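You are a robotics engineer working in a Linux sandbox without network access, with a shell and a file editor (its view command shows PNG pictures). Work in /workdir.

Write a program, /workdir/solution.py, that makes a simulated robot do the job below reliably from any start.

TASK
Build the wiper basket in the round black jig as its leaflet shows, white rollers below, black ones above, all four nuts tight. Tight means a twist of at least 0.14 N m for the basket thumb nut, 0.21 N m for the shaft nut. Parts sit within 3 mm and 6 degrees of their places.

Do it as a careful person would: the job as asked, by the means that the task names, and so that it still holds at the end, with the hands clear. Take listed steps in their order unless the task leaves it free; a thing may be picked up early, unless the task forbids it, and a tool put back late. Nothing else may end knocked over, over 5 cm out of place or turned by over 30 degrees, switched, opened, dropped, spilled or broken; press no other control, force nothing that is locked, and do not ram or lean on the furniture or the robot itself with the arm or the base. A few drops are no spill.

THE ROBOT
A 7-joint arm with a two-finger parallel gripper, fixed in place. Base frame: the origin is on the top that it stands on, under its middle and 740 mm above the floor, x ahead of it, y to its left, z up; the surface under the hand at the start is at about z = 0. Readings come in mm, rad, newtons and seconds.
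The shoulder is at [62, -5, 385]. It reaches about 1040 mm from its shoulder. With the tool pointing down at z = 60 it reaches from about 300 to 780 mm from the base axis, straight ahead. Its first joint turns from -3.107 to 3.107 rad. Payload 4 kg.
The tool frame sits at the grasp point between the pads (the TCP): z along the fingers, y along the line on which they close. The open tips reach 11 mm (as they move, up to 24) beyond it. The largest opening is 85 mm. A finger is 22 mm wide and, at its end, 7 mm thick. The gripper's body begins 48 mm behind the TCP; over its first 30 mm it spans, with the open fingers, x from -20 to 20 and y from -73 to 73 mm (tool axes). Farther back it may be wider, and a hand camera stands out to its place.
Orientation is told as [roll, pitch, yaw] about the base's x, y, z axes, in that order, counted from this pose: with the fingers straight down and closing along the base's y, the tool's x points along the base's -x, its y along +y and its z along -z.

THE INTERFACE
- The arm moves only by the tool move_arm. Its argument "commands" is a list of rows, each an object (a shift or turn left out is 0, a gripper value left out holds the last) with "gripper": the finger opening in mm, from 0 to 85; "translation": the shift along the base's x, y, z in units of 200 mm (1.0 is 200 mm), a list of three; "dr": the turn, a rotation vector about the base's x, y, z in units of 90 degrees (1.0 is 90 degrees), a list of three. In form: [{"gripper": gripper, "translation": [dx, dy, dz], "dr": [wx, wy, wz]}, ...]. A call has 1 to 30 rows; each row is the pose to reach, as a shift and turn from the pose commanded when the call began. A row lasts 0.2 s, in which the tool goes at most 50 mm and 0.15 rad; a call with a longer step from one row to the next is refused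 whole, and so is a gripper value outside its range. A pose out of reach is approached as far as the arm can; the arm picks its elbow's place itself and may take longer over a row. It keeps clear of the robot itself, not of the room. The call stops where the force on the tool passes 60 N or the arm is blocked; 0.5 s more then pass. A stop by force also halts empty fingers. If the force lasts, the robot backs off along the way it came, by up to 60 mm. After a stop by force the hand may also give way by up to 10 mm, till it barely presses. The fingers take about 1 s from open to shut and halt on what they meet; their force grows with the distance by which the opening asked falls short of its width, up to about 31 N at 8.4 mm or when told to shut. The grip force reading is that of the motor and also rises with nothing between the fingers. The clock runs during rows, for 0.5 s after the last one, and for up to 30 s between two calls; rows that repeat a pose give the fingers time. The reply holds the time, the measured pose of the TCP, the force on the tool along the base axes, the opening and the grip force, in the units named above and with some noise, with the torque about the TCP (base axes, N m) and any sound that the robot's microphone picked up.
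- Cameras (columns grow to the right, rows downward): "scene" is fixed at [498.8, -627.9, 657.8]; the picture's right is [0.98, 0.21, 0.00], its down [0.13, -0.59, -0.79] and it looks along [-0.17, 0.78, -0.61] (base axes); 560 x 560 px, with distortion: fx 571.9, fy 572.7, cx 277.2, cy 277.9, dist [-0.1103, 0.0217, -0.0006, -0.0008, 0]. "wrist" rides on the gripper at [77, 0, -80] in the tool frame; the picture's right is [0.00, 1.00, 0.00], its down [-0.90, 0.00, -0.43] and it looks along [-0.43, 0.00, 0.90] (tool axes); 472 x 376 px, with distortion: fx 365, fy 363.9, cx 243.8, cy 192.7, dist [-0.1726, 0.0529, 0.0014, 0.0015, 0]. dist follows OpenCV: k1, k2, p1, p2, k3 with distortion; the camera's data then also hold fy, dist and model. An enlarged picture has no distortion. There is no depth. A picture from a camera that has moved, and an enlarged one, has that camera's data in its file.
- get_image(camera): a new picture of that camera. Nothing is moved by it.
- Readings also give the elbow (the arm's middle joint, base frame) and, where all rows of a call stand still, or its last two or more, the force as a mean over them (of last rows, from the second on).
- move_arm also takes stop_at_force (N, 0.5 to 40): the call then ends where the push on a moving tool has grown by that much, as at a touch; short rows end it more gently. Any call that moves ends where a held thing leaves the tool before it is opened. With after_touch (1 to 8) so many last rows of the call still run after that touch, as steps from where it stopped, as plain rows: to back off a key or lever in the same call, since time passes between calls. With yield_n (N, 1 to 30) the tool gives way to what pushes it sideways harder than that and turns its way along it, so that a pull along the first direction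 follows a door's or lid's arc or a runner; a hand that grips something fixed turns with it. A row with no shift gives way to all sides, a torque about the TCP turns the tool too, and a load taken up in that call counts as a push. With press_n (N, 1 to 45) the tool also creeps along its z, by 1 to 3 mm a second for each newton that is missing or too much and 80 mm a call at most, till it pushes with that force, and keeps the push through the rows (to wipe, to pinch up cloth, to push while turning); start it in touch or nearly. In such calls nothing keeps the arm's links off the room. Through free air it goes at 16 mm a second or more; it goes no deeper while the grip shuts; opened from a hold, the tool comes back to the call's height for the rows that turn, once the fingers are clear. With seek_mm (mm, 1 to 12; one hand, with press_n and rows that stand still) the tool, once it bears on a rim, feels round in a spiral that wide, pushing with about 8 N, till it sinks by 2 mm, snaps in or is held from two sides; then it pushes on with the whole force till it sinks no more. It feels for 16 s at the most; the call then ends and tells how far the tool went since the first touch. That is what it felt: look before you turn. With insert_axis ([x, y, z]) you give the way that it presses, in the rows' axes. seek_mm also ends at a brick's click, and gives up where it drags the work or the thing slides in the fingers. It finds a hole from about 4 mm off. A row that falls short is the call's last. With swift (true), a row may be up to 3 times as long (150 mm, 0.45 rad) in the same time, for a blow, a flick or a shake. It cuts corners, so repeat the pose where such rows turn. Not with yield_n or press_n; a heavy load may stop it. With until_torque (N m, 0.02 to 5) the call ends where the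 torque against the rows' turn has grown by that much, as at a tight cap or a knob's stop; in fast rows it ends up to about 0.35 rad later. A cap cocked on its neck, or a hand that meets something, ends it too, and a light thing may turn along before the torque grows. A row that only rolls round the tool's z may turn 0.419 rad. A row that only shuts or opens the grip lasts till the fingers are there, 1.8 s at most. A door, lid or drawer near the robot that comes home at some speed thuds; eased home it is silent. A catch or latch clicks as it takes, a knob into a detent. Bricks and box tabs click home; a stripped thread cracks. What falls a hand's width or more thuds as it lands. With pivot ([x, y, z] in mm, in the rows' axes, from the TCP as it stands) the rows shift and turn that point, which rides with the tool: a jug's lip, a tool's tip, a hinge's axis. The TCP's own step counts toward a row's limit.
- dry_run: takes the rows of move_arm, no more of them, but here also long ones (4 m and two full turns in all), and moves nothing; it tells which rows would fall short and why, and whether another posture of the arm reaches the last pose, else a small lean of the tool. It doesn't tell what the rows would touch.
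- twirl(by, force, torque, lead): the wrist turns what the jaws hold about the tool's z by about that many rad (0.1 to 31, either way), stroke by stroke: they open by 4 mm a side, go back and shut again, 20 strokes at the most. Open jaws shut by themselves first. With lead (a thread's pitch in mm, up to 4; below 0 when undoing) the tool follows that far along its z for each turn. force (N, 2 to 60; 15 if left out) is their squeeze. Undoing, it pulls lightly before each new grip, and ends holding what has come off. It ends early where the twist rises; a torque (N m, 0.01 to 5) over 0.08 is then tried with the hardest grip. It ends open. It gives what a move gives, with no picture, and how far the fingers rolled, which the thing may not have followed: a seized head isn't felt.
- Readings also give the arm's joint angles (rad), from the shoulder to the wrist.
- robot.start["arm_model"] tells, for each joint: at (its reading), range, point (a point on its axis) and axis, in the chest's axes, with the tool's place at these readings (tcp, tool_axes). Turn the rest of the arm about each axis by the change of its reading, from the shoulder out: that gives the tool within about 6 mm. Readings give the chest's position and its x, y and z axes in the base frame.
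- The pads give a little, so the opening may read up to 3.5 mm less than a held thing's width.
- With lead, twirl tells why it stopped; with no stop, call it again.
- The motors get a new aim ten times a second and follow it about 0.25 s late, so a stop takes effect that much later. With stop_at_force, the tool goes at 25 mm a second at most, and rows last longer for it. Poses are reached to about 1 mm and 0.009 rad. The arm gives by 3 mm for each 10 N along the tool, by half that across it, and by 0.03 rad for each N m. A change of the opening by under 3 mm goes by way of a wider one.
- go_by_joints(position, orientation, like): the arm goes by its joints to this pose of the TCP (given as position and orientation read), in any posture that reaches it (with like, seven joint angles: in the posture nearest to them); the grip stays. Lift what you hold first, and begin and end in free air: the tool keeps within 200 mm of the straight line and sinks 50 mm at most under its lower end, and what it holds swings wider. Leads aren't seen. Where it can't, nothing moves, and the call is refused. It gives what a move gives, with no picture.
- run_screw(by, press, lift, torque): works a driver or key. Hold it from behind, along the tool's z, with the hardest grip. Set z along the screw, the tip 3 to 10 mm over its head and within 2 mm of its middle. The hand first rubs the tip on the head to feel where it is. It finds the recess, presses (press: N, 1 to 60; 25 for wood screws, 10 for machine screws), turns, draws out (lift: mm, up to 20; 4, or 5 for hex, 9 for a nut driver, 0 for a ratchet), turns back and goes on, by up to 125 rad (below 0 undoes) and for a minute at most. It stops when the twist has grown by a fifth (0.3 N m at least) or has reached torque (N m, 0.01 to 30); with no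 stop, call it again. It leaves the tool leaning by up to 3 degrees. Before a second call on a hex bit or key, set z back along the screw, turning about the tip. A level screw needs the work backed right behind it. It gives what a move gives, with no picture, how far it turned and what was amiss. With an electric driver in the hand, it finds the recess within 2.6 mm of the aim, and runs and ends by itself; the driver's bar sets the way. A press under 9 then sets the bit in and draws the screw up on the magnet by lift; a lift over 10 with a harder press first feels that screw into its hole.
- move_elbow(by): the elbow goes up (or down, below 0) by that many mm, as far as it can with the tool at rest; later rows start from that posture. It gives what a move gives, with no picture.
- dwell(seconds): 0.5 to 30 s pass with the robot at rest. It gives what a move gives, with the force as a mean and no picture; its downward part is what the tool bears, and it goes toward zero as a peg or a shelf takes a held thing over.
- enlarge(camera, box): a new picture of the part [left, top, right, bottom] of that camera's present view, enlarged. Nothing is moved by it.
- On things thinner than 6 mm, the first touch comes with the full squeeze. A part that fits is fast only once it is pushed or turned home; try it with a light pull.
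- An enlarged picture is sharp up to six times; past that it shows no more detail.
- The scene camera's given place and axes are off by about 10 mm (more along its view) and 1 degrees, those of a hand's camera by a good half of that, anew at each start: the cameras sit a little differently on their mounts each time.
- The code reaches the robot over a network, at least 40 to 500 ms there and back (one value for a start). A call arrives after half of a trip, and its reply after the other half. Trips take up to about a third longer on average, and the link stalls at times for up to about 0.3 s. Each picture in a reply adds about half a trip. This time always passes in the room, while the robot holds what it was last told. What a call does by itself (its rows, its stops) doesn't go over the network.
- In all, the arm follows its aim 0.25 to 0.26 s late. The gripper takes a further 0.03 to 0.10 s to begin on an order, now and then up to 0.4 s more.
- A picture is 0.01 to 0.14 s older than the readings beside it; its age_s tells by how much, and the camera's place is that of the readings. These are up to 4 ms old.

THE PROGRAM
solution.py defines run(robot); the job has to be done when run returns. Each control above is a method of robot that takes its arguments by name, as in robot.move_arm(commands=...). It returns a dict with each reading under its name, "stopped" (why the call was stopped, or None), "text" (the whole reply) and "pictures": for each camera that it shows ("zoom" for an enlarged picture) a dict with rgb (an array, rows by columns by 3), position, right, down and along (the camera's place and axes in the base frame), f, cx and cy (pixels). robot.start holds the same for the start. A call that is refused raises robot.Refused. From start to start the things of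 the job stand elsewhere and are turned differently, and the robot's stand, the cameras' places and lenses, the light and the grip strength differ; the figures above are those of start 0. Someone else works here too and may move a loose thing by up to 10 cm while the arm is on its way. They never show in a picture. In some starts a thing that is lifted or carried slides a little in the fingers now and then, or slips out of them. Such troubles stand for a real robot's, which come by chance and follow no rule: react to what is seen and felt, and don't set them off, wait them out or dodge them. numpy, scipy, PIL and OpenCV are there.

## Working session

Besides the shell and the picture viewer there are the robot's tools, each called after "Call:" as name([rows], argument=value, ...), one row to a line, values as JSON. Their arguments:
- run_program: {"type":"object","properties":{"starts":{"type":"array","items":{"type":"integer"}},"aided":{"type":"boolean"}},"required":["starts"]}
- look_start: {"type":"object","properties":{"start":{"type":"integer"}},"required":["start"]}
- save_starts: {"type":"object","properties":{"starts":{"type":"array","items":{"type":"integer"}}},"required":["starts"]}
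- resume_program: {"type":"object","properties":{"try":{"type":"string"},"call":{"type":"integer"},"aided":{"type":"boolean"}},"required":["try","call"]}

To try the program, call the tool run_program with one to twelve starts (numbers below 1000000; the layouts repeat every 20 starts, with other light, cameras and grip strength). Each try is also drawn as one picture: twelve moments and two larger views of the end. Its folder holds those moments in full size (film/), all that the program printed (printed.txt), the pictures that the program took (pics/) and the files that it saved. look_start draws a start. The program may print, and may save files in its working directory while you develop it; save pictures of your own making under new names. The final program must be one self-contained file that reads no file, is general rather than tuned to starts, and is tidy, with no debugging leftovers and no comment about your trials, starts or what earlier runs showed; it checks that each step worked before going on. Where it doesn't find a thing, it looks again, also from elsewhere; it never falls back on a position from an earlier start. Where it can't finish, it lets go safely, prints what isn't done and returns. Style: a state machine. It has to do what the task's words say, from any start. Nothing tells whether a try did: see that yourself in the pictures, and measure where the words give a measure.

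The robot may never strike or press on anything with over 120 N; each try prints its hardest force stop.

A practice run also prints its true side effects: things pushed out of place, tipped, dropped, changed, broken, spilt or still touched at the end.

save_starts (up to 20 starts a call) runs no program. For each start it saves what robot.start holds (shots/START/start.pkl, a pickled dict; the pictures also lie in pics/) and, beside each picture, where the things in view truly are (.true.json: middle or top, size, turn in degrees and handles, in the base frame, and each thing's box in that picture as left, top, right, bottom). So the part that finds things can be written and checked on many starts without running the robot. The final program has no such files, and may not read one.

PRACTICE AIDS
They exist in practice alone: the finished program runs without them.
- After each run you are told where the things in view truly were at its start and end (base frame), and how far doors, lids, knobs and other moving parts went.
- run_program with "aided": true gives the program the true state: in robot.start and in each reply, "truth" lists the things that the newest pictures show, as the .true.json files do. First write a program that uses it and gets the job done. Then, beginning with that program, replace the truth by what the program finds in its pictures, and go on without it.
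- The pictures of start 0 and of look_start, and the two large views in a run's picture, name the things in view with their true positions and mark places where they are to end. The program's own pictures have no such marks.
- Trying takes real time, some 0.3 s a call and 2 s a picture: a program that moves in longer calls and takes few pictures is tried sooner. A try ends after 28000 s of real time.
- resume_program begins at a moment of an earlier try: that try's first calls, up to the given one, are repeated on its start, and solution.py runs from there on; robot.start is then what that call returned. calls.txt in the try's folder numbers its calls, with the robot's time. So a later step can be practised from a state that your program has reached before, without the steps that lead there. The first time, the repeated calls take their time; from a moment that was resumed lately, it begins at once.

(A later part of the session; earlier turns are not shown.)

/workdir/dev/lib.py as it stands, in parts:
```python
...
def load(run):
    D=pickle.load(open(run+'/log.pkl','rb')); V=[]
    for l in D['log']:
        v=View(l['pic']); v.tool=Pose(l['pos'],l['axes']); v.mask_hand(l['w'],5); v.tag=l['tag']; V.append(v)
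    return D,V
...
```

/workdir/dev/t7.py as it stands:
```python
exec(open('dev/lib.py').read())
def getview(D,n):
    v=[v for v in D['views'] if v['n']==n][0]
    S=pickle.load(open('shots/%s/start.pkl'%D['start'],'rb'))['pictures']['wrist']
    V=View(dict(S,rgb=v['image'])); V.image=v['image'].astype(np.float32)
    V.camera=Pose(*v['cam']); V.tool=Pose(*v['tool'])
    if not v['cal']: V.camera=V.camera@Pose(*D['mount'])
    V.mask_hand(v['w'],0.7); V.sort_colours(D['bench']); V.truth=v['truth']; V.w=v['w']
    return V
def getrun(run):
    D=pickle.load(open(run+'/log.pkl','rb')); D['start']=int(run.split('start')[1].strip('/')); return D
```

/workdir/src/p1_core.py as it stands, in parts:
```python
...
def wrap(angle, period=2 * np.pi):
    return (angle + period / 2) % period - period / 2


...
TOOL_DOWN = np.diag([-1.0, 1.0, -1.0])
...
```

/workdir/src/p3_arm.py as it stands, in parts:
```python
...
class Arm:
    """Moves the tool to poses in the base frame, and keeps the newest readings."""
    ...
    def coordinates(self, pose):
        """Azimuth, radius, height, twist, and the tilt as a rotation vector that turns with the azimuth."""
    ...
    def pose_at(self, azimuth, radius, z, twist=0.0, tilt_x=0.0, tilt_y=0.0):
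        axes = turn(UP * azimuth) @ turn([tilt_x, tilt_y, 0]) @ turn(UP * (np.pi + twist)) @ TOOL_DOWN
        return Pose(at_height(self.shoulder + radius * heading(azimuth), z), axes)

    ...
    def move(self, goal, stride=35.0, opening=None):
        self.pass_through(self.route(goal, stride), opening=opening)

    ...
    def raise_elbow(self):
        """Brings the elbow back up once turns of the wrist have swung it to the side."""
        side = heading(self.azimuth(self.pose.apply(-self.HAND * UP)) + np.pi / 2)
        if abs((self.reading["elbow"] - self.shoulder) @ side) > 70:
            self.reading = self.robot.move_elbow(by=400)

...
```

View /workdir/runs/018_start13/film.png

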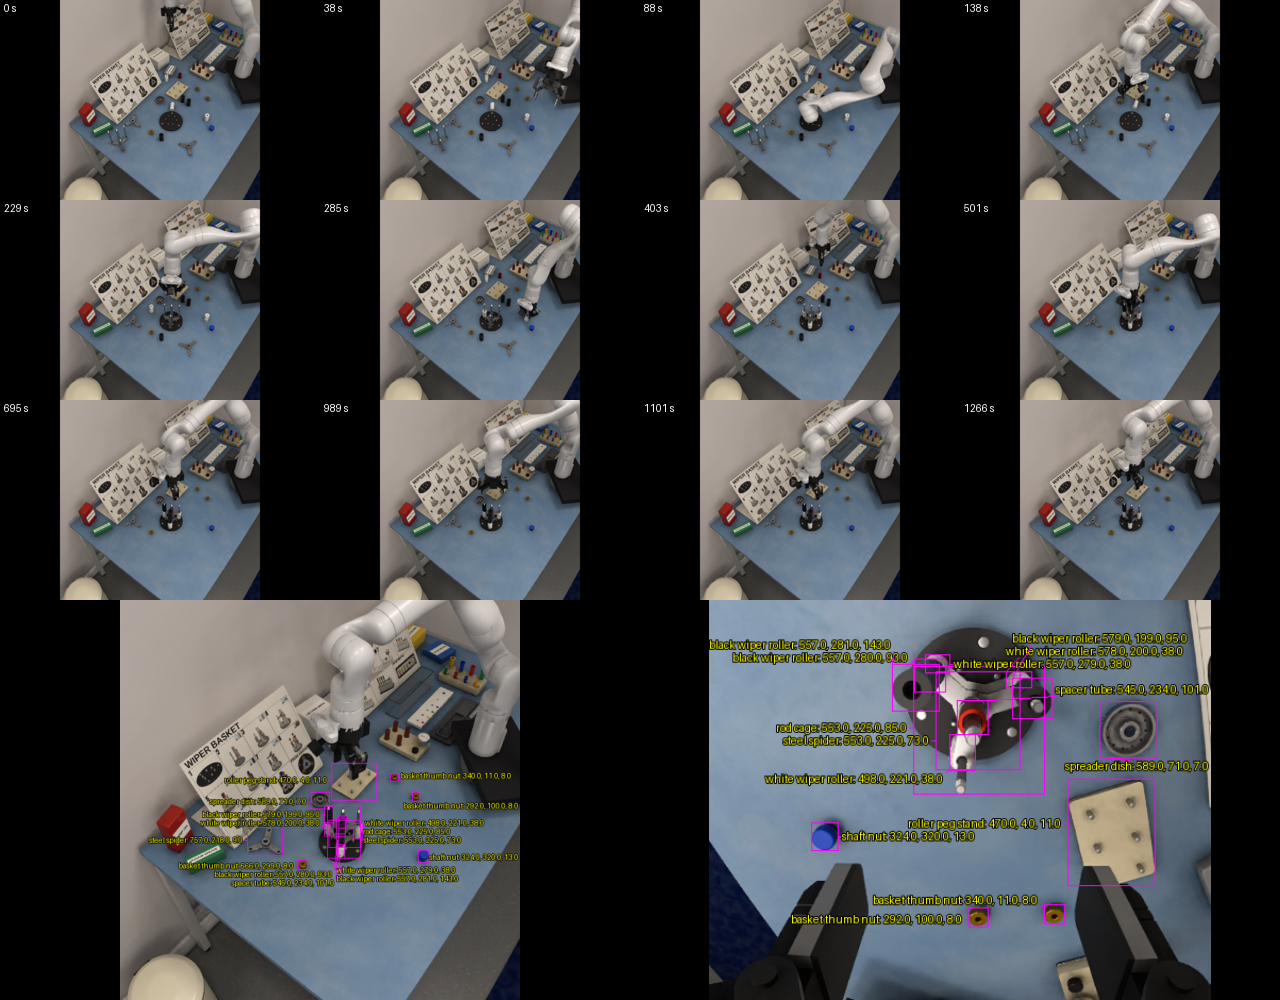

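```bash
cd /workdir && grep -v '^\s*$' runs/018_start13/printed.txt | awk '/^\[4[6-9][0-9]s/{f=1} /^\[7[0-9][0-9]s/{f=0} f' | cut -c1-240; echo ....; grep -v '^\s*$' runs/018_start13/printed.txt | head -30 | cut -c1-700
```

```text
[463s real 774 call 253 pic 62] insert
      move 6 [578.8, 198.8, 126.0] [0.6, 1.1, -0.6] 22.9  []
[470s real 785 call 256 pic 62] confirm
      elbow [318.7, 135.4, 686.6] [0.506, 0.763, 0.258, 1.372, 2.937, -1.037, -2.089] [579.4, 198.1, 216.8] None
fitted: black roller
[476s real 794 call 261 pic 64] choose
    black roller [420.68 127.45  25.05] lean 0.01 
[476s real 794 call 261 pic 64] approach
    check 1 views 0.72 [-0.43  0.02 -0.01] lean 0.01
    plan r 382 z 56.6 twist -0.84 tilt 0.00 0.00 cost 3 w 24+18  [[420.0, 128.0, 25.0], 0]
[483s real 803 call 265 pic 65] grasp
      move 8 [420.6, 127.1, 53.1] [0.0, -0.2, 0.3] 42.2  []
    held [-1.1   0.18 56.26] axis [  -0.06   -0.54 -100.  ] 0.86 w 23.2 
[496s real 814 call 274 pic 66] judge_grip
    plan r 571 z 125.8 twist 0.27 tilt 0.01 0.00 cost 0 w 24+10  
[496s real 816 call 275 pic 66] align
    held [-1.04  0.31 56.3 ] axis [  -0.21   -0.8  -100.  ] 0.80 w 23.2 
    cage [-0.05 -0.64] 0.005 0.57
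[507s real 833 call 282 pic 67] insert
      move 6 [558.2, 279.8, 125.6] [-1.4, 0.7, -0.2] 23.2  []
[514s real 842 call 285 pic 67] confirm
      move None [558.7, 279.1, 216.3] [0.6, -0.6, -0.2] 34.5  ['out of reach, approached as far as the arm can: row 8 (row 8: joint 7 at its end (1 is at the shoulder); short by 0.0 mm and 0.052 rad)']
confirm: the arm did not get there (out of reach)
[518s real 846 call 288 pic 68] recover
      elbow [265.7, 364.7, 442.3] [1.084, 1.419, 1.833, 1.333, 1.658, -1.861, -3.063] [557.6, 278.8, 215.8] None
[519s real 848 call 290 pic 68] choose
    black roller [451.53  94.8   25.  ] lean 0.01 
[519s real 848 call 290 pic 68] approach
    check 1 views 0.58 [-0.53 -0.09 -0.02] lean 0.01
    plan r 402 z 56.5 twist -0.84 tilt 0.00 0.00 cost 3 w 24+18  [[451.0, 95.0, 25.0], 0]
[524s real 856 call 294 pic 69] grasp
      move 8 [449.4, 94.7, 56.7] [0.3, 0.1, -0.5] 42.2  []
    held [-0.1  -0.14 57.13] axis [   0.22    0.09 -100.  ] 0.84 w 23.9 
[534s real 866 call 300 pic 70] judge_grip
    plan r 570 z 126.6 twist 0.80 tilt 0.00 -0.00 cost 0 w 24+10  
[534s real 867 call 301 pic 70] align
    held [-0.14 -0.17 57.2 ] axis [   0.27    0.13 -100.  ] 0.77 w 23.9 
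    cage [ 0.07 -0.54] 0.002 0.60
[543s real 879 call 305 pic 71] insert
      move 6 [557.5, 279.9, 175.4] [-1.0, -0.2, 0.3] 23.9 stopped in row 8: the force on the tool changed by []
      move 9 [557.7, 280.0, 175.3] [-0.5, 0.1, 0.0] 23.9 stopped in row 3: the force on the tool changed by []
      move 12 [557.5, 280.4, 175.0] [0.0, -0.7, 0.7] 23.9 stopped in row 4: the force on the tool changed by []
[550s real 894 call 310 pic 71] confirm
      move None [554.8, 278.6, 217.4] [-0.1, -0.8, -0.1] 33.7  ['out of reach, approached as far as the arm can: row 12 (row 12: joint 7 at its end (1 is at the shoulder); short by 1.0 mm and 0.052 rad)']
confirm: the arm did not get there (out of reach)
[554s real 898 call 313 pic 72] recover
      elbow [263.2, 361.2, 438.2] [1.089, 1.428, 1.854, 1.346, 1.649, -1.874, -3.061] [554.9, 278.4, 217.4] None
[556s real 900 call 315 pic 72] choose
[556s real 900 call 315 pic 72] survey
      elbow [144.5, -11.8, 797.0] [-0.073, 0.197, 0.452, 1.939, 3.009, -0.862, -3.0] [421.2, -173.0, 328.4] None
      elbow [122.1, 55.4, 797.8] [0.799, 0.194, 0.426, 1.934, 3.016, -0.866, -3.004] [421.0, 173.3, 330.2] None
      move None [212.3, 368.8, 330.4] [-0.4, 1.0, 0.0] 84.8  ["out of reach, approached as far as the arm can: row 6 (row 6: the arm would meet the robot's body; short by 10.0 mm and 0.017 rad)"]
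survey: the arm did not get there (out of reach)
[577s real 920 call 326 pic 76] recover
[578s real 921 call 327 pic 76] choose
[578s real 921 call 327 pic 76] survey
      elbow [178.9, -41.3, 788.0] [-0.267, 0.297, 0.222, 1.796, 3.04, -0.887, -3.042] [468.5, -188.0, 327.6] None
      elbow [182.3, 59.8, 785.9] [0.497, 0.323, 0.517, 1.78, 2.918, -0.918, -2.934] [512.2, 50.1, 329.8] None
      elbow [139.3, 95.7, 787.2] [0.92, 0.295, 0.344, 1.798, 3.004, -0.901, -3.012] [414.4, 272.8, 329.7] None
      move None [188.5, 432.1, 330.2] [-1.1, 1.6, -0.1] 84.8  ["out of reach, approached as far as the arm can: row 4 (row 4: the arm would meet the robot's body; short by 30.0 mm and 0.052 rad)"]
survey: the arm did not get there (out of reach)
[600s real 942 call 339 pic 80] recover
[601s real 943 call 340 pic 80] choose
[601s real 943 call 340 pic 80] survey
      elbow [170.6, -20.3, 792.0] [-0.087, 0.255, 0.901, 1.946, 2.85, -0.88, -2.826] [337.7, -294.1, 327.4] None
      elbow [147.3, 25.4, 792.9] [0.349, 0.208, 0.635, 1.95, 2.955, -0.864, -2.953] [453.3, -69.8, 327.6] None
      elbow [112.0, 84.8, 794.2] [1.08, 0.223, 0.754, 1.937, 2.925, -0.881, -2.923] [420.9, 177.5, 330.8] None
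      move None [216.9, 369.6, 328.7] [0.8, 0.1, 0.2] 84.8  ["out of reach, approached as far as the arm can: row 4 (row 4: the arm would meet the robot's body; short by 34.0 mm and 0.087 rad)"]
survey: the arm did not get there (out of reach)
[625s real 965 call 353 pic 84] recover
[626s real 966 call 354 pic 84] choose
[626s real 966 call 354 pic 84] survey
      elbow [198.7, 27.0, 781.4] [0.267, 0.332, 0.688, 1.794, 2.848, -0.934, -2.852] [497.5, -110.8, 332.3] None
      elbow [173.6, 101.9, 775.6] [0.789, 0.367, 0.813, 1.801, 2.77, -0.939, -2.775] [505.0, 87.8, 327.4] None
      elbow [117.4, 132.9, 779.7] [1.208, 0.344, 0.744, 1.794, 2.829, -0.942, -2.841] [418.2, 273.0, 331.4] None
      elbow [-47.2, 253.3, 702.7] [2.019, 0.695, 1.534, 1.806, 2.309, -1.25, -2.332] [265.2, 398.9, 331.3] None
      elbow [-147.2, 197.2, 695.5] [2.419, 0.721, 1.559, 1.796, 2.285, -1.279, -2.321] [91.4, 450.1, 331.9] None
      elbow [-122.8, 217.6, 690.5] [2.309, 0.733, 1.829, 2.314, 1.602, -0.981, -1.662] [247.2, 419.5, 333.3] None
      elbow [-39.4, 267.0, 695.4] [1.972, 0.73, 1.833, 2.309, 1.62, -0.974, -1.681] [377.5, 331.6, 334.3] None
      elbow [85.9, 89.8, 793.7] [1.395, 0.209, 1.131, 2.32, 1.607, -0.262, -1.599] [477.6, 198.3, 328.4] None
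      elbow [114.0, 66.7, 798.8] [1.004, 0.188, 1.07, 2.318, 1.646, -0.232, -1.632] [519.5, 42.5, 329.3] None
      elbow [256.2, 30.2, 752.0] [0.192, 0.501, 0.117, 1.84, 0.724, -0.061, -0.759] [717.2, 69.6, 330.2] None
    black r 0.30 [ 95 208  79] lean1.61 | shaft n 0.72 [324 319  13] | thumb n 0.75 [293 100   8] | thumb n 0.79 [341  12   8] | spider 0.82 [766 210   9] | thumb n 0.87 [666 299   8] | spreade 0.90 [590  71   6]
....
mode 13 {'quick': True}
[0s real 0 call 0 pic 0] locate_jig
      elbow [352.5, 70.6, 680.5] [0.255, 0.794, -0.33, 1.466, 0.298, 0.93, -0.234] [546.5, 229.8, 185.3] None
      elbow [143.5, 69.6, 793.0] [0.754, 0.267, -0.738, 1.906, 0.253, 0.883, -0.246] [144.8, 391.1, 329.8] None
    white r 0.64 [339 252  25] | rod cag 0.68 [841 346  77] | shaft n 0.70 [324 320  13] | white r 0.73 [527 -95  25] | black r 0.74 [615 346  25] | white r 0.76 [524 135  12] lean1.58 | black r 0.77 [452  95  25] | black r 0.77 [421 127  25] | thumb n 0.79 [341  12   8] | spider 0.81 [476 413   9] | spreade 0.81 [590  70   6] | spacer  0.82 [ 433 -112   19] | spider 0.83 [766 210   9] | thumb n 0.84 [292 100   8] | thumb n 0.85 [666 299   8]
[45s real 189 call 32 pic 13] choose
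    white roller [523.73 134.77  11.9 ] lean 1.58 clearing
[45s real 189 call 32 pic 13] approach
    check 1 views 0.62 [-0.3  -0.21  0.01] lean 1.58
    plan r 488 z 26.2 twist -2.12 tilt -0.67 0.40 cost 11 w 24+18  [[523.0, 135.0, 12.0], 90]
[83s real 218 call 37 pic 14] grasp
      move 8 [525.8, 144.1, 46.7] [0.0, -0.6, 1.7] 42.4 stopped in row 5: the force on the tool changed by []
grasp: the hand met something on its way down to the white roller
[88s real 221 call 39 pic 14] recover
      elbow [365.8, 258.0, 518.1] [0.712, 1.239, 0.251, 1.08, 0.278, 1.431, -2.492] [525.7, 146.4, 92.8] None
[92s real 225 call 41 pic 14] choose
[92s real 225 call 41 pic 14] survey
      elbow [143.4, 39.1, 796.0] [0.482, 0.22, -0.494, 1.918, 0.15, 0.86, -0.143] [308.5, 312.3, 330.5] None
      elbow [321.5, 63.1, 708.9] [0.241, 0.698, -0.372, 1.388, 0.272, 1.103, -0.506] [543.7, 233.2, 259.3] None
    white r 0.66 [338 252  25] | rod cag 0.69 [841 346  77] | black r 0.73 [452  95  25] | shaft n 0.73 [324 320  13] | black r 0.73 [421 127  25] | white r 0.73 [499 122  12] lean1.58 | spacer  0.74 [ 433 -112   20] | white r 0.75 [527 -95  25] | thumb n 0.78 [341  12   8] | thumb n 0.79 [292 100   8] | spider 0.82 [767 210   9] | spider 0.83 [476 413   9] | spreade 0.86 [590  71   6] | black r 0.87 [615 346  25] | thumb n 0.87 [667 299   8]
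[138s real 365 call 67 pic 26] choose
    white roller [499.39 121.7   11.97] lean 1.58 clearing
[138s real 365 call 67 pic 26] approach
    check 1 views 0.72 [-0.39 -0.53  0.02] lean 1.58
    plan r 461 z 27.5 twist 0.87 tilt -0.46 0.39 cost 20 w 24+18  [[499.0, 122.0, 12.0], 90]
[172s real 386 call 71 pic 27] grasp
      move 8 [501.0, 128.9, 26.9] [-0.2, 0.6, -1.0] 42.2  []
    held [-18.87  -0.16  31.4 ] axis [ 83.09   0.02 -55.65] 0.86 w 24.3 
[182s real 394 call 77 pic 28] judge_grip
[182s real 394 call 77 pic 28] set_down
```

```bash
cd /workdir && sed -n 278,345p runs/018_start13/calls.txt | cut -c1-330; ls runs/018_start13
```

```text
278 503.3 s move_arm
279 504.2 s move_arm
280 505.2 s move_arm
281 506.2 s move_arm
282 507.1 s move_arm
283 511.3 s move_arm
284 512.3 s move_arm
285 513.7 s move_arm
286 514.8 s move_arm
287 514.9 s get_image
288 517.6 s move_arm
289 518.4 s move_arm
290 519.3 s move_elbow
291 520.5 s dry_run
292 523.7 s move_arm
293 523.7 s get_image
294 525.4 s dry_run
295 527.8 s move_arm
296 529.6 s move_arm
297 530.6 s move_arm
298 531.9 s move_arm
299 532.0 s get_image
300 533.9 s move_arm
301 534.5 s dry_run
302 539.7 s move_arm
303 539.8 s get_image
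304 541.7 s move_arm
305 542.6 s move_arm
306 544.8 s move_arm
307 546.0 s move_arm
308 547.3 s move_arm
309 548.3 s move_arm
310 549.7 s move_arm
311 550.6 s move_arm
312 550.7 s get_image
313 553.8 s move_arm
314 554.6 s move_arm
315 555.6 s move_elbow
316 560.4 s move_arm
317 564.3 s move_elbow
318 564.4 s get_image
319 567.0 s move_arm
320 567.0 s get_image
321 569.7 s move_arm
322 572.3 s move_elbow
323 572.3 s get_image
324 575.0 s move_arm
325 575.1 s get_image
326 576.9 s move_arm
327 577.7 s move_arm
328 583.4 s move_arm
329 586.2 s move_elbow
330 586.2 s get_image
331 589.1 s move_arm
332 590.5 s move_elbow
333 590.5 s get_image
334 593.6 s move_arm
335 596.0 s move_elbow
336 596.0 s get_image
337 598.9 s move_arm
338 599.0 s get_image
339 600.4 s move_arm
340 601.2 s move_arm
341 607.8 s move_arm
342 608.6 s move_arm
343 610.5 s move_elbow
344 610.6 s get_image
345 613.7 s move_arm
calls.txt
film
film.png
log.pkl
pics
printed.txt
solution.py
```

```bash
cd /workdir && grep -v '^\s*$' runs/018_start18/printed.txt | awk '/^\[3[1-9][0-9]s/{f=1} /^\[4[6-9][0-9]s/{f=0} f' | cut -c1-240
```

```text
[313s real 488 call 149 pic 37] insert
      move 6 [427.3, 220.6, 92.2] [3.0, 2.0, 0.9] 23.9  []
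[322s real 504 call 152 pic 37] confirm
fitted: white roller
[328s real 513 call 156 pic 39] choose
    spider [624.62 264.78   8.56] lean 0.00 
[328s real 513 call 156 pic 39] approach
    check 1 views 0.74 [-0.29 -0.04 -0.05] lean 0.00
    plan r 623 z 30.1 twist -0.42 tilt 0.00 0.00 cost 3 w 24+18  [[612.0, 264.0, 9.0], 0]
[335s real 525 call 160 pic 40] grasp
      move 8 [623.7, 264.1, 29.1] [0.1, -0.5, 0.5] 41.5  []
grasp: the fingers shut to 0 mm, not on the spider
[346s real 531 call 164 pic 40] recover
[348s real 532 call 165 pic 40] choose
[348s real 532 call 165 pic 40] survey
      elbow [270.4, 65.2, 740.5] [0.33, 0.557, -0.279, 1.625, 0.178, 0.984, -0.457] [473.6, 233.5, 260.2] None
    black r 0.79 [418  -4  33] | thumb n 0.86 [283  77   8] | black r 0.87 [591 170  25] | thumb n 0.87 [375 245   8] | shaft n 0.88 [233  60  13] | spider 0.88 [495 412   9] | thumb n 0.89 [668 151   8] | spider 0.90 [656 343   9] | black 
[400s real 647 call 190 pic 52] choose
    spider [494.65 412.2    8.68] lean 0.00 
[400s real 647 call 190 pic 52] approach
    check 1 views 0.70 [ 0.09  0.21 -0.07] lean 0.00
    plan r 599 z 30.2 twist -0.00 tilt 0.00 0.00 cost 4 w 24+18  [[485.0, 404.0, 9.0], 0]
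[435s real 669 call 194 pic 53] grasp
      move 8 [494.7, 413.0, 31.8] [-0.1, 0.1, 0.1] 42.4  []
    held [-1.24 -0.09 30.9 ] axis [   0.14    0.03 -100.  ] 0.86 w 23.9 
[448s real 682 call 200 pic 54] judge_grip
    plan r 477 z 123.4 twist -0.18 tilt -0.00 -0.00 cost 56 w 24+10  
[448s real 683 call 201 pic 54] align
    held [-1.29 -0.07 30.94] axis [   0.16    0.18 -100.  ] 0.80 w 23.9 
    cage [-0.44 -0.39] 0.003 0.73
[457s real 695 call 205 pic 55] insert
      move 6 [474.8, 233.1, 123.2] [2.0, 0.6, -2.0] 23.9  []
```

```bash
cd /workdir && grep -v '^\s*$' runs/018_start13/printed.txt | awk '/^\[182s/{f=1} /^\[47[0-9]s/{f=0} f' | grep -v 'held\|check\|choose\|cage \[' | cut -c1-200 | head -90; for s in 3 14 18; do echo == $s; grep elbow runs/018_start$s/printed.txt | sed 's/.*\] \[\(.*\)\] \[.*/\1/' | awk -F, '{printf "%s/%s ", $5,$6}'; echo; done
```

```text
[182s real 394 call 77 pic 28] judge_grip
[182s real 394 call 77 pic 28] set_down
      move 3 [634.4, 149.1, 33.1] [-0.2, 0.1, 0.7] 24.3 stopped in row 6: the force on the tool changed by []
    plan r 593 z 33.2 twist -0.52 tilt -0.48 -0.85 cost -32 w 24+10 lean 0.00 
[195s real 411 call 84 pic 29] approach
    plan r 846 z 142.1 twist 0.42 tilt 0.25 -0.55 cost 48 w 12+18  [[852.0, 343.0, 77.0], 0]
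[200s real 419 call 88 pic 30] grasp
      move 8 [835.2, 340.1, 142.3] [-0.4, 0.7, 0.2] 30.0  []
[210s real 428 call 93 pic 31] judge_grip
    plan r 530 z 150.2 twist -0.17 tilt -0.10 -0.59 cost 0 w 12+10  
[210s real 428 call 94 pic 31] align
[220s real 443 call 101 pic 32] insert
      move 6 [536.6, 231.6, 150.6] [0.0, -0.9, -3.3] 11.9  []
[224s real 446 call 104 pic 32] confirm
      elbow [272.2, 169.0, 706.1] [0.688, 0.693, 0.422, 1.396, 2.85, -1.121, -2.018] [544.8, 233.4, 257.6] None
fitted: rod cage
    white roller [649.44 145.44  25.  ] lean 0.00 
[231s real 454 call 109 pic 34] approach
    plan r 607 z 56.6 twist -0.21 tilt 0.00 0.00 cost 3 w 24+18  [[650.0, 145.0, 25.0], 180]
[236s real 463 call 113 pic 35] grasp
      move 8 [650.6, 145.0, 55.7] [0.0, 0.7, -0.6] 41.8  []
[248s real 473 call 120 pic 36] judge_grip
    plan r 555 z 91.5 twist -0.36 tilt -0.00 0.00 cost 44 w 24+10  
[248s real 478 call 121 pic 36] align
[256s real 489 call 125 pic 37] insert
      move 6 [577.2, 199.0, 91.6] [0.2, -0.9, -0.2] 23.7  []
[264s real 501 call 128 pic 37] confirm
      elbow [322.2, 129.0, 693.0] [0.468, 0.759, 0.185, 1.367, 2.993, -1.033, -2.129] [578.9, 199.6, 217.1] None
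fitted: white roller
    white roller [338.47 252.39  25.08] lean 0.01 
[270s real 510 call 133 pic 39] approach
    plan r 375 z 56.6 twist 0.00 tilt 0.00 0.00 cost 3 w 24+18  [[338.0, 252.0, 25.0], 0]
[277s real 520 call 137 pic 40] grasp
      move 8 [337.2, 251.5, 54.6] [0.7, -0.1, 0.7] 42.4  []
[287s real 531 call 143 pic 41] judge_grip
    plan r 570 z 91.6 twist 0.01 tilt -0.00 -0.00 cost 44 w 24+10  
[287s real 535 call 144 pic 41] align
[301s real 552 call 153 pic 42] insert
      move 6 [558.0, 279.8, 92.8] [-0.5, -0.1, 0.0] 23.2  []
[309s real 564 call 156 pic 42] confirm
      elbow [293.6, 200.9, 677.1] [0.731, 0.808, 0.417, 1.307, 2.808, -1.098, -2.009] [557.5, 280.3, 218.1] None
fitted: white roller
    white roller [526.62 -94.53  25.09] lean 0.00 
[314s real 572 call 161 pic 44] approach
    plan r 476 z 56.7 twist 1.05 tilt 0.00 0.00 cost 3 w 24+18  [[526.0, -94.0, 25.0], 0]
[321s real 582 call 165 pic 45] grasp
      move 8 [526.1, -94.9, 57.4] [0.0, 0.1, -0.2] 42.2  []
[330s real 590 call 170 pic 46] judge_grip
    plan r 491 z 90.5 twist 0.58 tilt -0.01 0.00 cost 40 w 24+10  
[330s real 595 call 171 pic 46] align
[342s real 610 call 176 pic 47] insert
      move 6 [497.4, 222.4, 90.8] [0.1, -0.3, -0.5] 23.1  []
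[350s real 623 call 179 pic 47] confirm
      elbow [222.5, 374.6, 490.6] [1.185, 1.306, 1.742, 1.656, 1.847, -1.714, -3.061] [498.0, 222.4, 217.5] None
fitted: white roller
    spider [476.12 413.04   8.67] lean 0.00 
[356s real 632 call 184 pic 49] approach
    plan r 586 z 30.2 twist -0.21 tilt 0.00 0.00 cost 3 w 24+18  [[486.0, 407.0, 9.0], 0]
[362s real 642 call 188 pic 50] grasp
      move 8 [476.6, 412.0, 28.7] [0.3, 0.2, 0.9] 42.5  []
[374s real 652 call 195 pic 51] judge_grip
    plan r 539 z 123.9 twist -0.19 tilt -0.00 -0.00 cost 60 w 24+10  
[374s real 653 call 196 pic 51] align
[382s real 662 call 200 pic 52] insert
      move 6 [545.8, 232.8, 124.2] [0.2, 1.0, -0.6] 23.9  []
[388s real 673 call 203 pic 52] confirm
      elbow [289.3, 165.2, 696.6] [0.641, 0.735, 0.337, 1.442, 2.876, -1.016, -2.04] [545.6, 234.4, 217.8] None
fitted: spider
    spacer tube [ 433.48 -112.02   19.53] lean 0.02 
[395s real 682 call 208 pic 54] approach
    plan r 390 z 45.7 twist 0.21 tilt 0.00 0.00 cost 3 w 22+18  [[433.0, -112.0, 19.0], 0]
[403s real 692 call 212 pic 55] grasp
      move 8 [434.6, -110.9, 45.5] [0.2, 0.3, 0.1] 40.4  []
[414s real 703 call 219 pic 56] judge_grip
    plan r 538 z 126.8 twist 0.06 tilt 0.00 -0.02 cost 0 w 22+10  
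[414s real 704 call 220 pic 56] align
[425s real 719 call 226 pic 57] insert
      move 6 [544.2, 232.3, 126.7] [1.4, 0.2, 0.1] 21.2  []
[432s real 732 call 229 pic 57] confirm
      elbow [285.6, 179.2, 691.5] [0.696, 0.744, 0.442, 1.449, 2.796, -1.028, -1.976] [545.5, 232.7, 218.0] None
fitted: spacer tube
    black roller [615.17 346.38  25.06] lean 0.01 
[437s real 739 call 234 pic 59] approach
    plan r 654 z 56.6 twist -0.21 tilt 0.00 0.00 cost 3 w 24+18  [[615.0, 346.0, 25.0], 0]
[442s real 747 call 238 pic 60] grasp
      move 8 [614.5, 345.2, 56.7] [0.1, -0.3, -0.4] 42.6  []
[451s real 756 call 243 pic 61] judge_grip
    plan r 555 z 126.2 twist -0.64 tilt -0.00 -0.00 cost 0 w 24+10  
[451s real 758 call 244 pic 61] align
[463s real 774 call 253 pic 62] insert
== 3
 0.25/ 0.873  0.239/ 0.787  0.281/ 0.686 
== 14
 0.159/ 0.852  0.164/ 0.897 
== 18
 0.307/ 0.808  0.267/ 0.888  0.183/ 0.979  0.178/ 0.984  0.124/ 0.862 
```

```bash
cd /workdir && python3 - <<'EOF'
import pickle,numpy as np
S=pickle.load(open('shots/13/start.pkl','rb'))
print({k:v for k,v in S.items() if k not in('pictures','text')})
import glob
for d in sorted(glob.glob('shots/*/start.pkl'),key=lambda p:int(p.split('/')[1])):
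    S=pickle.load(open(d,'rb')); print(d.split('/')[1],S['joint angles'],S['orientation'])
EOF
cat dev/mock.py; grep -rn "go_by_joints" dev/*.py src_bak_016 | head
```

```text
{'stopped': None, 'time': 0.0, 'position': [484.4, -246.1, 322.5], 'orientation': [0.0, 0.0, 0.0], 'contact_force': [0.1, 0.7, 0.4], 'wrist_torque': [-0.01, 0.0, -0.04], 'grip_width': 85.4, 'grip_force': 0.1, 'joint angles': [-0.232, 0.52, 0.469, 1.485, -0.244, 1.194, -2.402], 'elbow': [267.3, -56.0, 748.7], 'chest position': [-0.0, 0.0, 384.9], 'chest axes': [[1.0, 0.0004, 0.0], [-0.0004, 1.0, 0.0], [0.0, 0.0, 1.0]], 'arm_model': {'at': [-0.233, 0.51924, 0.46932, 1.48597, -0.24382, 1.1945, -2.40245], 'range': [[-3.05433, 3.05433], [-2.19911, 2.19911], [-3.05433, 3.05433], [0.03491, 2.53073], [-3.05433, 3.05433], [-2.04204, 2.04204], [-3.05433, 3.05433]], 'point': [[60.0, 0.0, -128.3], [58.8, -5.2, 0.0], [158.9, -35.5, 182.7], [264.2, -54.7, 363.9], [411.2, -180.3, 285.9], [484.2, -246.5, 247.0], [484.3, -246.4, 79.5]], 'axis': [[0.0, 0.0, 1.0], [0.2309, 0.973, 0.0], [-0.4828, 0.1146, -0.8682], [0.588, 0.7771, -0.2245], [-0.6876, 0.6264, 0.3673], [0.6735, 0.7392, 0.0001], [-0.0002, 0.0001, 1.0]], 'slides': [False, False, False, False, False, False, False], 'tcp': [484.4, -246.4, -62.5], 'tool_axes': [[-1.0, -0.0003, -0.0002], [-0.0003, 1.0, -0.0001], [0.0002, -0.0001, -1.0]]}}
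0 [0.41, 0.562, 0.874, 1.478, -0.436, 1.306, -2.637] [0.0, 0.0, 0.0]
1 [-0.019, 0.562, -0.668, 1.426, 0.353, 1.276, 2.464] [0.0, 0.0, 0.0]
2 [1.667, 0.452, -0.134, 1.55, 0.065, 1.145, 1.328] [0.0, 0.0, 0.0]
3 [0.387, 0.703, 0.794, 1.593, -0.552, 1.08, -2.587] [0.0, 0.0, 0.0]
4 [0.346, 0.637, 0.906, 1.47, -0.511, 1.283, -2.531] [0.0, 0.0, 0.0]
5 [0.356, 0.473, -0.342, 1.85, 0.204, 0.853, 2.344] [0.0, 0.0, 0.0]
6 [-0.679, 0.6, 0.112, 1.419, -0.07, 1.126, -2.342] [0.0, 0.0, 0.0]
7 [-0.138, 0.419, -0.709, 1.857, 0.325, 0.981, 2.429] [0.0, -0.001, 0.0]
8 [0.532, 0.457, 0.93, 1.749, -0.4, 1.14, -2.621] [0.0, 0.0, 0.0]
9 [-0.12, 0.524, 0.555, 1.485, -0.284, 1.213, -2.428] [0.0, 0.0, 0.0]
10 [0.922, 0.541, -0.143, 1.587, 0.087, 1.021, 2.053] [0.0, 0.0, 0.002]
11 [-0.37, 0.571, -0.972, 1.627, 0.497, 1.211, 2.435] [0.0, 0.0, 0.0]
12 [1.051, 0.588, -0.099, 1.44, 0.061, 1.117, 1.983] [0.0, -0.001, 0.0]
13 [-0.232, 0.52, 0.469, 1.485, -0.244, 1.194, -2.402] [0.0, 0.0, 0.0]
14 [-0.152, 0.501, 0.538, 1.44, -0.26, 1.272, -2.428] [0.0, 0.0, 0.002]
15 [1.042, 0.414, -0.129, 1.787, 0.065, 0.946, 1.943] [0.0, 0.0, 0.0]
16 [0.782, 0.588, -0.157, 1.506, 0.101, 1.054, 2.178] [0.0, 0.0, 0.0]
17 [-0.066, 0.56, 0.553, 1.553, -0.316, 1.117, -2.45] [0.0, -0.002, 0.002]
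18 [-0.539, 0.695, -1.14, 1.576, 0.649, 1.295, 2.445] [0.0, 0.0, 0.0]
19 [0.449, 0.616, 0.918, 1.546, -0.508, 1.234, -2.588] [0.0, 0.0, 0.0]
20 [-0.094, 0.7, 0.546, 1.468, -0.389, 1.082, -2.421] [0.0, 0.0, 0.0]
23 [0.792, 0.499, -0.15, 1.759, 0.093, 0.89, 2.161] [0.0, 0.0, 0.0]
34 [-0.476, 0.799, -0.972, 1.6, 0.714, 1.133, 2.471] [0.0, 0.0, 0.0]
40 [-0.511, 0.82, -1.136, 1.398, 0.742, 1.382, 2.51] [0.0, -0.002, -0.002]
43 [0.195, 0.675, 0.757, 1.576, -0.504, 1.094, -2.454] [0.0, 0.0, 0.0]
54 [0.836, 0.487, -0.112, 1.41, 0.056, 1.246, 2.187] [0.0, 0.0, 0.0]
60 [-0.113, 0.52, 0.543, 1.485, -0.278, 1.213, -2.445] [0.0, 0.0, 0.0]
80 [-0.447, 0.721, -1.086, 1.419, 0.639, 1.379, 2.489] [0.0, 0.0, 0.0]
100 [0.36, 0.56, 0.913, 1.684, -0.48, 1.14, -2.456] [0.0, 0.0, 0.0]
120 [0.616, 0.536, -0.145, 1.681, 0.093, 0.93, 2.346] [0.0, 0.0, 0.0]
exec(open('dev/t7.py').read())
class MockRobot:
    class Refused(Exception): pass
    def __init__(s,start): s.start=pickle.load(open('shots/%d/start.pkl'%start,'rb'))
    def dry_run(s,commands): return {}
dev/exp1.py:12:    a.r=robot.go_by_joints(position=list(p),orientation=euler(R),like=list(q))
dev/exp2.py:12:    a.r=robot.go_by_joints(position=list(p),orientation=euler(R),like=list(q))
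dev/exp5.py:14:        arm.reading=robot.go_by_joints(position=p.position.tolist(),orientation=o.tolist(),like=[az,0.3,0,1.9,0,0.9,float(arm.coordinates(p)[3])]); arm.aim=arm.pose; show('by joints')
```

```bash
cd /workdir && cat src/p1_core.py > solution.py && cat src/p2_find.py src/p2b_parts.py src/p3_arm.py >> solution.py && cat >> solution.py <<'EOF'

def run(robot):
    np.set_printoptions(precision=2,suppress=True)
    arm=Arm(robot)
    def show(tag): print(tag,arm.reading['time'],arm.reading['joint angles'],arm.coordinates(arm.pose),arm.reading['elbow'],arm.reading['stopped'],arm.reading['contact_force'])
    def byj(p,like,tag):
        o=Rotation.from_matrix(p.axes@TOOL_DOWN.T).as_euler('xyz')
        try:
            arm.reading=robot.go_by_joints(position=p.position.tolist(),orientation=o.tolist(),like=like); arm.aim=arm.pose; show(tag)
            print('    ',arm.reading['text'].replace('\n',' | ')[-300:])
        except robot.Refused as e: print(tag,'refused',e)
    az=0.4
    for tilt,r,z,tw in ((0,430,400,0.9),(0.6,480,400,0.9),(0.6,480,400,-0.3),(0.3,450,400,-2.0)):
        p=arm.pose_at(az,r,z,tw,tilt_y=-tilt); arm.move(p); arm.raise_elbow(); show('at %s'%((tilt,r,z,tw),))
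        q=arm.reading['joint angles']
        byj(p,[q[0],q[1],q[2],q[3],3.0,-q[5],float(wrap(q[6]+np.pi))],'flip')
        byj(arm.pose_at(az,r,z,0,tilt_y=-tilt),[az,0.3,0,1.9,0,0.5,0],'back')
    # from flipped and vertical straight to a tilted pose
    p=arm.pose_at(az,480,400,0.9,tilt_y=-0.6); arm.move(p); q=arm.reading['joint angles']
    byj(p,[q[0],q[1],q[2],q[3],3.0,-q[5],float(wrap(q[6]+np.pi))],'flip')
    arm.move(arm.pose_at(az,500,330,0.9)); show('down')
    byj(arm.pose_at(az,480,400,0,tilt_y=-0.6),[az,0.3,0,1.9,0,0.5,0],'back')
EOF
```

```text
(no output)
```

Call:
run_program(starts=[13], aided=true)

```text
start 13: the program ran to its end; ended at 129 s after 17 calls; force stops 0; side effects: none; picture: runs/019_start13/film.png
truly, at the start (base frame, mm): rod cage middle [852.0, 343.0, 77.0], turned -103.0 degrees; steel spider middle [486.0, 407.0, 9.0], turned -118.0 degrees; steel spider middle [757.0, 218.0, 9.0], turned 47.0 degrees; white wiper roller middle [526.0, -94.0, 25.0], turned -145.0 degrees; white wiper roller middle [338.0, 252.0, 25.0], turned -150.0 degrees; white wiper roller middle [523.0, 135.0, 12.0], turned 166.0 degrees; black wiper roller middle [420.0, 128.0, 25.0], turned 45.0 degrees; black wiper roller middle [451.0, 95.0, 25.0], turned 26.0 degrees; black wiper roller middle [615.0, 346.0, 25.0], turned 64.0 degrees; spacer tube middle [433.0, -112.0, 19.0], turned 70.0 degrees; spreader dish middle [589.0, 71.0, 7.0], turned -156.0 degrees; basket thumb nut middle [292.0, 100.0, 8.0], turned 49.0 degrees; basket thumb nut middle [666.0, 299.0, 8.0], turned -169.0 degrees; basket thumb nut middle [340.0, 11.0, 8.0], turned -104.0 degrees; shaft nut middle [324.0, 320.0, 13.0], turned 85.0 degrees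; lint-free wipe carton middle [562.0, -279.0, 40.0], turned -141.0 degrees
truly, at the end (base frame, mm): rod cage middle [852.0, 343.0, 77.0], turned -103.0 degrees; steel spider middle [486.0, 407.0, 9.0], turned -118.0 degrees; steel spider middle [757.0, 218.0, 9.0], turned 47.0 degrees; white wiper roller middle [526.0, -94.0, 25.0], turned -145.0 degrees; white wiper roller middle [338.0, 252.0, 25.0], turned -150.0 degrees; white wiper roller middle [523.0, 135.0, 12.0], turned 166.0 degrees; black wiper roller middle [420.0, 128.0, 25.0], turned 45.0 degrees; black wiper roller middle [451.0, 95.0, 25.0], turned 26.0 degrees; black wiper roller middle [615.0, 346.0, 25.0], turned 64.0 degrees; spacer tube middle [433.0, -112.0, 19.0], turned 70.0 degrees; spreader dish middle [589.0, 71.0, 7.0], turned -156.0 degrees; basket thumb nut middle [292.0, 100.0, 8.0], turned 49.0 degrees; basket thumb nut middle [666.0, 299.0, 8.0], turned -169.0 degrees; basket thumb nut middle [340.0, 11.0, 8.0], turned -104.0 degrees; shaft nut middle [324.0, 320.0, 13.0], turned 85.0 degrees; roller peg stand middle [470.0, 4.0, 11.0], turned -135.0 degrees
   -0.    -0.6 ] [86.2, 4.3, 805.8] None [0.4, 0.4, 0.5]
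      contact_force: [0.4, 0.4, 0.5] | wrist_torque: [-0.03, 0.02, 0.02] | grip_width: 85.4 | grip_force: 0.1 | joint angles: [0.33, 0.07, -0.073, 1.993, 0.017, 0.482, -0.01] | elbow: [86.2, 4.3, 805.8] | chest position: [-0.0, 0.0, 384.9] | chest axes: [[1.0, 0.0, 0.0], [0.0, 1.0, 0.0], [0.0, 0.0, 1.0]]
at (0.3, 450, 400, -2.0) 81.5 [0.504, 0.147, 0.122, 1.766, -0.023, 0.929, -1.981] [  0.4  450.91 400.4   -2.01  -0.    -0.3 ] [117.0, 24.4, 801.4] None [-0.7, 0.0, -0.4]
flip 93.4 [0.717, 0.145, 0.367, 1.778, 3.065, -0.925, 1.215] [  0.4  450.14 399.2   -2.    -0.    -0.3 ] [108.7, 38.8, 802.1] None [1.1, 1.0, -0.2]
     ct_force: [1.1, 1.0, -0.2] | wrist_torque: [-0.02, -0.02, 0.01] | grip_width: 85.4 | grip_force: 0.1 | joint angles: [0.717, 0.145, 0.367, 1.778, 3.065, -0.925, 1.215] | elbow: [108.7, 38.8, 802.1] | chest position: [-0.0, 0.0, 384.9] | chest axes: [[1.0, 0.0, 0.0], [0.0, 1.0, 0.0], [0.0, 0.0, 1.0]]
back 103.8 [0.443, 0.15, 0.058, 1.763, -0.016, 0.934, 0.023] [  0.4  450.13 399.9    0.     0.    -0.3 ] [118.1, 22.1, 802.9] None [0.0, -0.4, 0.2]
     act_force: [0.0, -0.4, 0.2] | wrist_torque: [0.01, -0.02, -0.01] | grip_width: 85.4 | grip_force: 0.0 | joint angles: [0.443, 0.15, 0.058, 1.763, -0.016, 0.934, 0.023] | elbow: [118.1, 22.1, 802.9] | chest position: [-0.0, 0.0, 384.9] | chest axes: [[1.0, 0.0, 0.0], [0.0, 1.0, 0.0], [0.0, 0.0, 1.0]]
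flip 116.1 [0.826, 0.061, 0.456, 2.011, 3.054, -0.476, -2.155] [  0.4  480.18 400.4    0.9    0.    -0.6 ] [86.1, 17.9, 804.5] None [0.0, -0.4, 0.0]
     ct_force: [0.0, -0.4, 0.0] | wrist_torque: [-0.04, 0.01, -0.02] | grip_width: 85.4 | grip_force: 0.0 | joint angles: [0.826, 0.061, 0.456, 2.011, 3.054, -0.476, -2.155] | elbow: [86.1, 17.9, 804.5] | chest position: [-0.0, 0.0, 384.9] | chest axes: [[1.0, 0.0, 0.0], [0.0, 1.0, 0.0], [0.0, 0.0, 1.0]]
down 117.8 [0.696, 0.536, 0.49, 1.442, 2.883, -1.229, -2.021] [  0.4  499.19 328.7    0.9    0.     0.  ] [228.2, 135.4, 742.4] None [-0.5, -0.3, 0.0]
back 128.9 [0.286, 0.073, -0.12, 1.99, 0.024, 0.483, -0.017] [  0.4  479.93 400.     0.    -0.    -0.6 ] [88.9, 2.7, 808.4] None [-0.1, -0.5, 0.0]
     ontact_force: [-0.1, -0.5, 0.0] | wrist_torque: [0.01, 0.01, 0.02] | grip_width: 85.4 | grip_force: 0.1 | joint angles: [0.286, 0.073, -0.12, 1.99, 0.024, 0.483, -0.017] | elbow: [88.9, 2.7, 808.4] | chest position: [-0.0, 0.0, 384.9] | chest axes: [[1.0, 0.0, 0.0], [0.0, 1.0, 0.0], [0.0, 0.0, 1.0]]
```

```bash
cd /workdir && cat $(ls -d runs/019*)/printed.txt | cut -c1-330
```

```text
at (0, 430, 400, 0.9) 8.0 [-0.035, 0.367, -0.627, 1.503, 0.218, 1.346, 0.693] [  0.4  428.65 399.6    0.9   -0.     0.  ] [207.4, -10.5, 778.1] None [-0.3, -0.3, -1.2]
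flip 21.7 [0.661, 0.307, 0.365, 1.525, 3.025, -1.33, -2.124] [  0.4  430.22 400.     0.9    0.01   0.  ] [166.4, 72.9, 787.8] None [0.0, -0.8, 0.3]
     tact_force: [0.0, -0.8, 0.3] | wrist_torque: [0.0, -0.03, 0.02] | grip_width: 85.4 | grip_force: 0.1 | joint angles: [0.661, 0.307, 0.365, 1.525, 3.025, -1.33, -2.124] | elbow: [166.4, 72.9, 787.8] | chest position: [-0.0, 0.0, 384.9] | chest axes: [[1.0, 0.0, 0.0], [0.0, 1.0, 0.0], [0.0, 0.0, 1.0]]
back 33.0 [0.389, 0.304, -0.01, 1.515, 0.003, 1.325, 0.002] [  0.4  430.41 400.2    0.     0.     0.  ] [174.9, 43.0, 786.4] None [0.4, -0.8, 0.6]
     act_force: [0.4, -0.8, 0.6] | wrist_torque: [-0.01, 0.01, -0.01] | grip_width: 85.4 | grip_force: 0.0 | joint angles: [0.389, 0.304, -0.01, 1.515, 0.003, 1.325, 0.002] | elbow: [174.9, 43.0, 786.4] | chest position: [-0.0, 0.0, 384.9] | chest axes: [[1.0, 0.0, 0.0], [0.0, 1.0, 0.0], [0.0, 0.0, 1.0]]
at (0.6, 480, 400, 0.9) 36.1 [0.26, 0.072, -0.145, 1.995, 0.019, 0.473, 0.887] [  0.4  479.81 399.8    0.9    0.    -0.6 ] [89.5, 2.4, 802.7] None [-0.8, 0.5, -0.3]
flip 46.1 [0.757, 0.059, 0.387, 2.014, 3.054, -0.468, -2.152] [  0.4  480.08 399.8    0.9    0.    -0.61] [81.4, 14.3, 803.0] None [-0.1, -0.3, 0.3]
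     act_force: [-0.1, -0.3, 0.3] | wrist_torque: [0.0, 0.02, -0.04] | grip_width: 85.4 | grip_force: 0.0 | joint angles: [0.757, 0.059, 0.387, 2.014, 3.054, -0.468, -2.152] | elbow: [81.4, 14.3, 803.0] | chest position: [-0.0, 0.0, 384.9] | chest axes: [[1.0, 0.0, 0.0], [0.0, 1.0, 0.0], [0.0, 0.0, 1.0]]
back 55.9 [0.271, 0.07, -0.133, 2.0, 0.019, 0.468, -0.014] [  0.4  479.46 399.8    0.     0.    -0.61] [86.5, 2.3, 805.5] None [0.5, 0.2, -0.2]
     contact_force: [0.5, 0.2, -0.2] | wrist_torque: [-0.01, 0.01, 0.01] | grip_width: 85.4 | grip_force: 0.0 | joint angles: [0.271, 0.07, -0.133, 2.0, 0.019, 0.468, -0.014] | elbow: [86.5, 2.3, 805.5] | chest position: [-0.0, 0.0, 384.9] | chest axes: [[1.0, 0.0, 0.0], [0.0, 1.0, 0.0], [0.0, 0.0, 1.0]]
at (0.6, 480, 400, -0.3) 57.3 [0.302, 0.072, -0.101, 1.993, 0.016, 0.48, -0.316] [  0.4  479.88 399.8   -0.3    0.    -0.6 ] [90.1, 3.4, 804.3] None [-0.7, 1.2, -0.3]
flip 67.6 [0.756, 0.063, 0.379, 2.007, 3.072, -0.478, 2.904] [  0.4  480.27 399.7   -0.31  -0.    -0.6 ] [84.7, 14.7, 805.1] None [0.7, 0.4, -0.2]
     act_force: [0.7, 0.4, -0.2] | wrist_torque: [-0.04, 0.02, -0.06] | grip_width: 85.4 | grip_force: 0.0 | joint angles: [0.756, 0.063, 0.379, 2.007, 3.072, -0.478, 2.904] | elbow: [84.7, 14.7, 805.1] | chest position: [-0.0, 0.0, 384.9] | chest axes: [[1.0, 0.0, 0.0], [0.0, 1.0, 0.0], [0.0, 0.0, 1.0]]
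back 77.2 [0.33, 0.07, -0.073, 1.993, 0.017, 0.482, -0.01] [  0.4  479.67 400.     0.    -0.    -0.6 ] [86.2, 4.3, 805.8] None [0.4, 0.4, 0.5]
      contact_force: [0.4, 0.4, 0.5] | wrist_torque: [-0.03, 0.02, 0.02] | grip_width: 85.4 | grip_force: 0.1 | joint angles: [0.33, 0.07, -0.073, 1.993, 0.017, 0.482, -0.01] | elbow: [86.2, 4.3, 805.8] | chest position: [-0.0, 0.0, 384.9] | chest axes: [[1.0, 0.0, 0.0], [0.0, 1.0, 0.0], [0.0, 0.0, 1.0]]
at (0.3, 450, 400, -2.0) 81.5 [0.504, 0.147, 0.122, 1.766, -0.023, 0.929, -1.981] [  0.4  450.91 400.4   -2.01  -0.    -0.3 ] [117.0, 24.4, 801.4] None [-0.7, 0.0, -0.4]
flip 93.4 [0.717, 0.145, 0.367, 1.778, 3.065, -0.925, 1.215] [  0.4  450.14 399.2   -2.    -0.    -0.3 ] [108.7, 38.8, 802.1] None [1.1, 1.0, -0.2]
     ct_force: [1.1, 1.0, -0.2] | wrist_torque: [-0.02, -0.02, 0.01] | grip_width: 85.4 | grip_force: 0.1 | joint angles: [0.717, 0.145, 0.367, 1.778, 3.065, -0.925, 1.215] | elbow: [108.7, 38.8, 802.1] | chest position: [-0.0, 0.0, 384.9] | chest axes: [[1.0, 0.0, 0.0], [0.0, 1.0, 0.0], [0.0, 0.0, 1.0]]
back 103.8 [0.443, 0.15, 0.058, 1.763, -0.016, 0.934, 0.023] [  0.4  450.13 399.9    0.     0.    -0.3 ] [118.1, 22.1, 802.9] None [0.0, -0.4, 0.2]
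     act_force: [0.0, -0.4, 0.2] | wrist_torque: [0.01, -0.02, -0.01] | grip_width: 85.4 | grip_force: 0.0 | joint angles: [0.443, 0.15, 0.058, 1.763, -0.016, 0.934, 0.023] | elbow: [118.1, 22.1, 802.9] | chest position: [-0.0, 0.0, 384.9] | chest axes: [[1.0, 0.0, 0.0], [0.0, 1.0, 0.0], [0.0, 0.0, 1.0]]
flip 116.1 [0.826, 0.061, 0.456, 2.011, 3.054, -0.476, -2.155] [  0.4  480.18 400.4    0.9    0.    -0.6 ] [86.1, 17.9, 804.5] None [0.0, -0.4, 0.0]
     ct_force: [0.0, -0.4, 0.0] | wrist_torque: [-0.04, 0.01, -0.02] | grip_width: 85.4 | grip_force: 0.0 | joint angles: [0.826, 0.061, 0.456, 2.011, 3.054, -0.476, -2.155] | elbow: [86.1, 17.9, 804.5] | chest position: [-0.0, 0.0, 384.9] | chest axes: [[1.0, 0.0, 0.0], [0.0, 1.0, 0.0], [0.0, 0.0, 1.0]]
down 117.8 [0.696, 0.536, 0.49, 1.442, 2.883, -1.229, -2.021] [  0.4  499.19 328.7    0.9    0.     0.  ] [228.2, 135.4, 742.4] None [-0.5, -0.3, 0.0]
back 128.9 [0.286, 0.073, -0.12, 1.99, 0.024, 0.483, -0.017] [  0.4  479.93 400.     0.    -0.    -0.6 ] [88.9, 2.7, 808.4] None [-0.1, -0.5, 0.0]
     ontact_force: [-0.1, -0.5, 0.0] | wrist_torque: [0.01, 0.01, 0.02] | grip_width: 85.4 | grip_force: 0.1 | joint angles: [0.286, 0.073, -0.12, 1.99, 0.024, 0.483, -0.017] | elbow: [88.9, 2.7, 808.4] | chest position: [-0.0, 0.0, 384.9] | chest axes: [[1.0, 0.0, 0.0], [0.0, 1.0, 0.0], [0.0, 0.0, 1.0]]
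```

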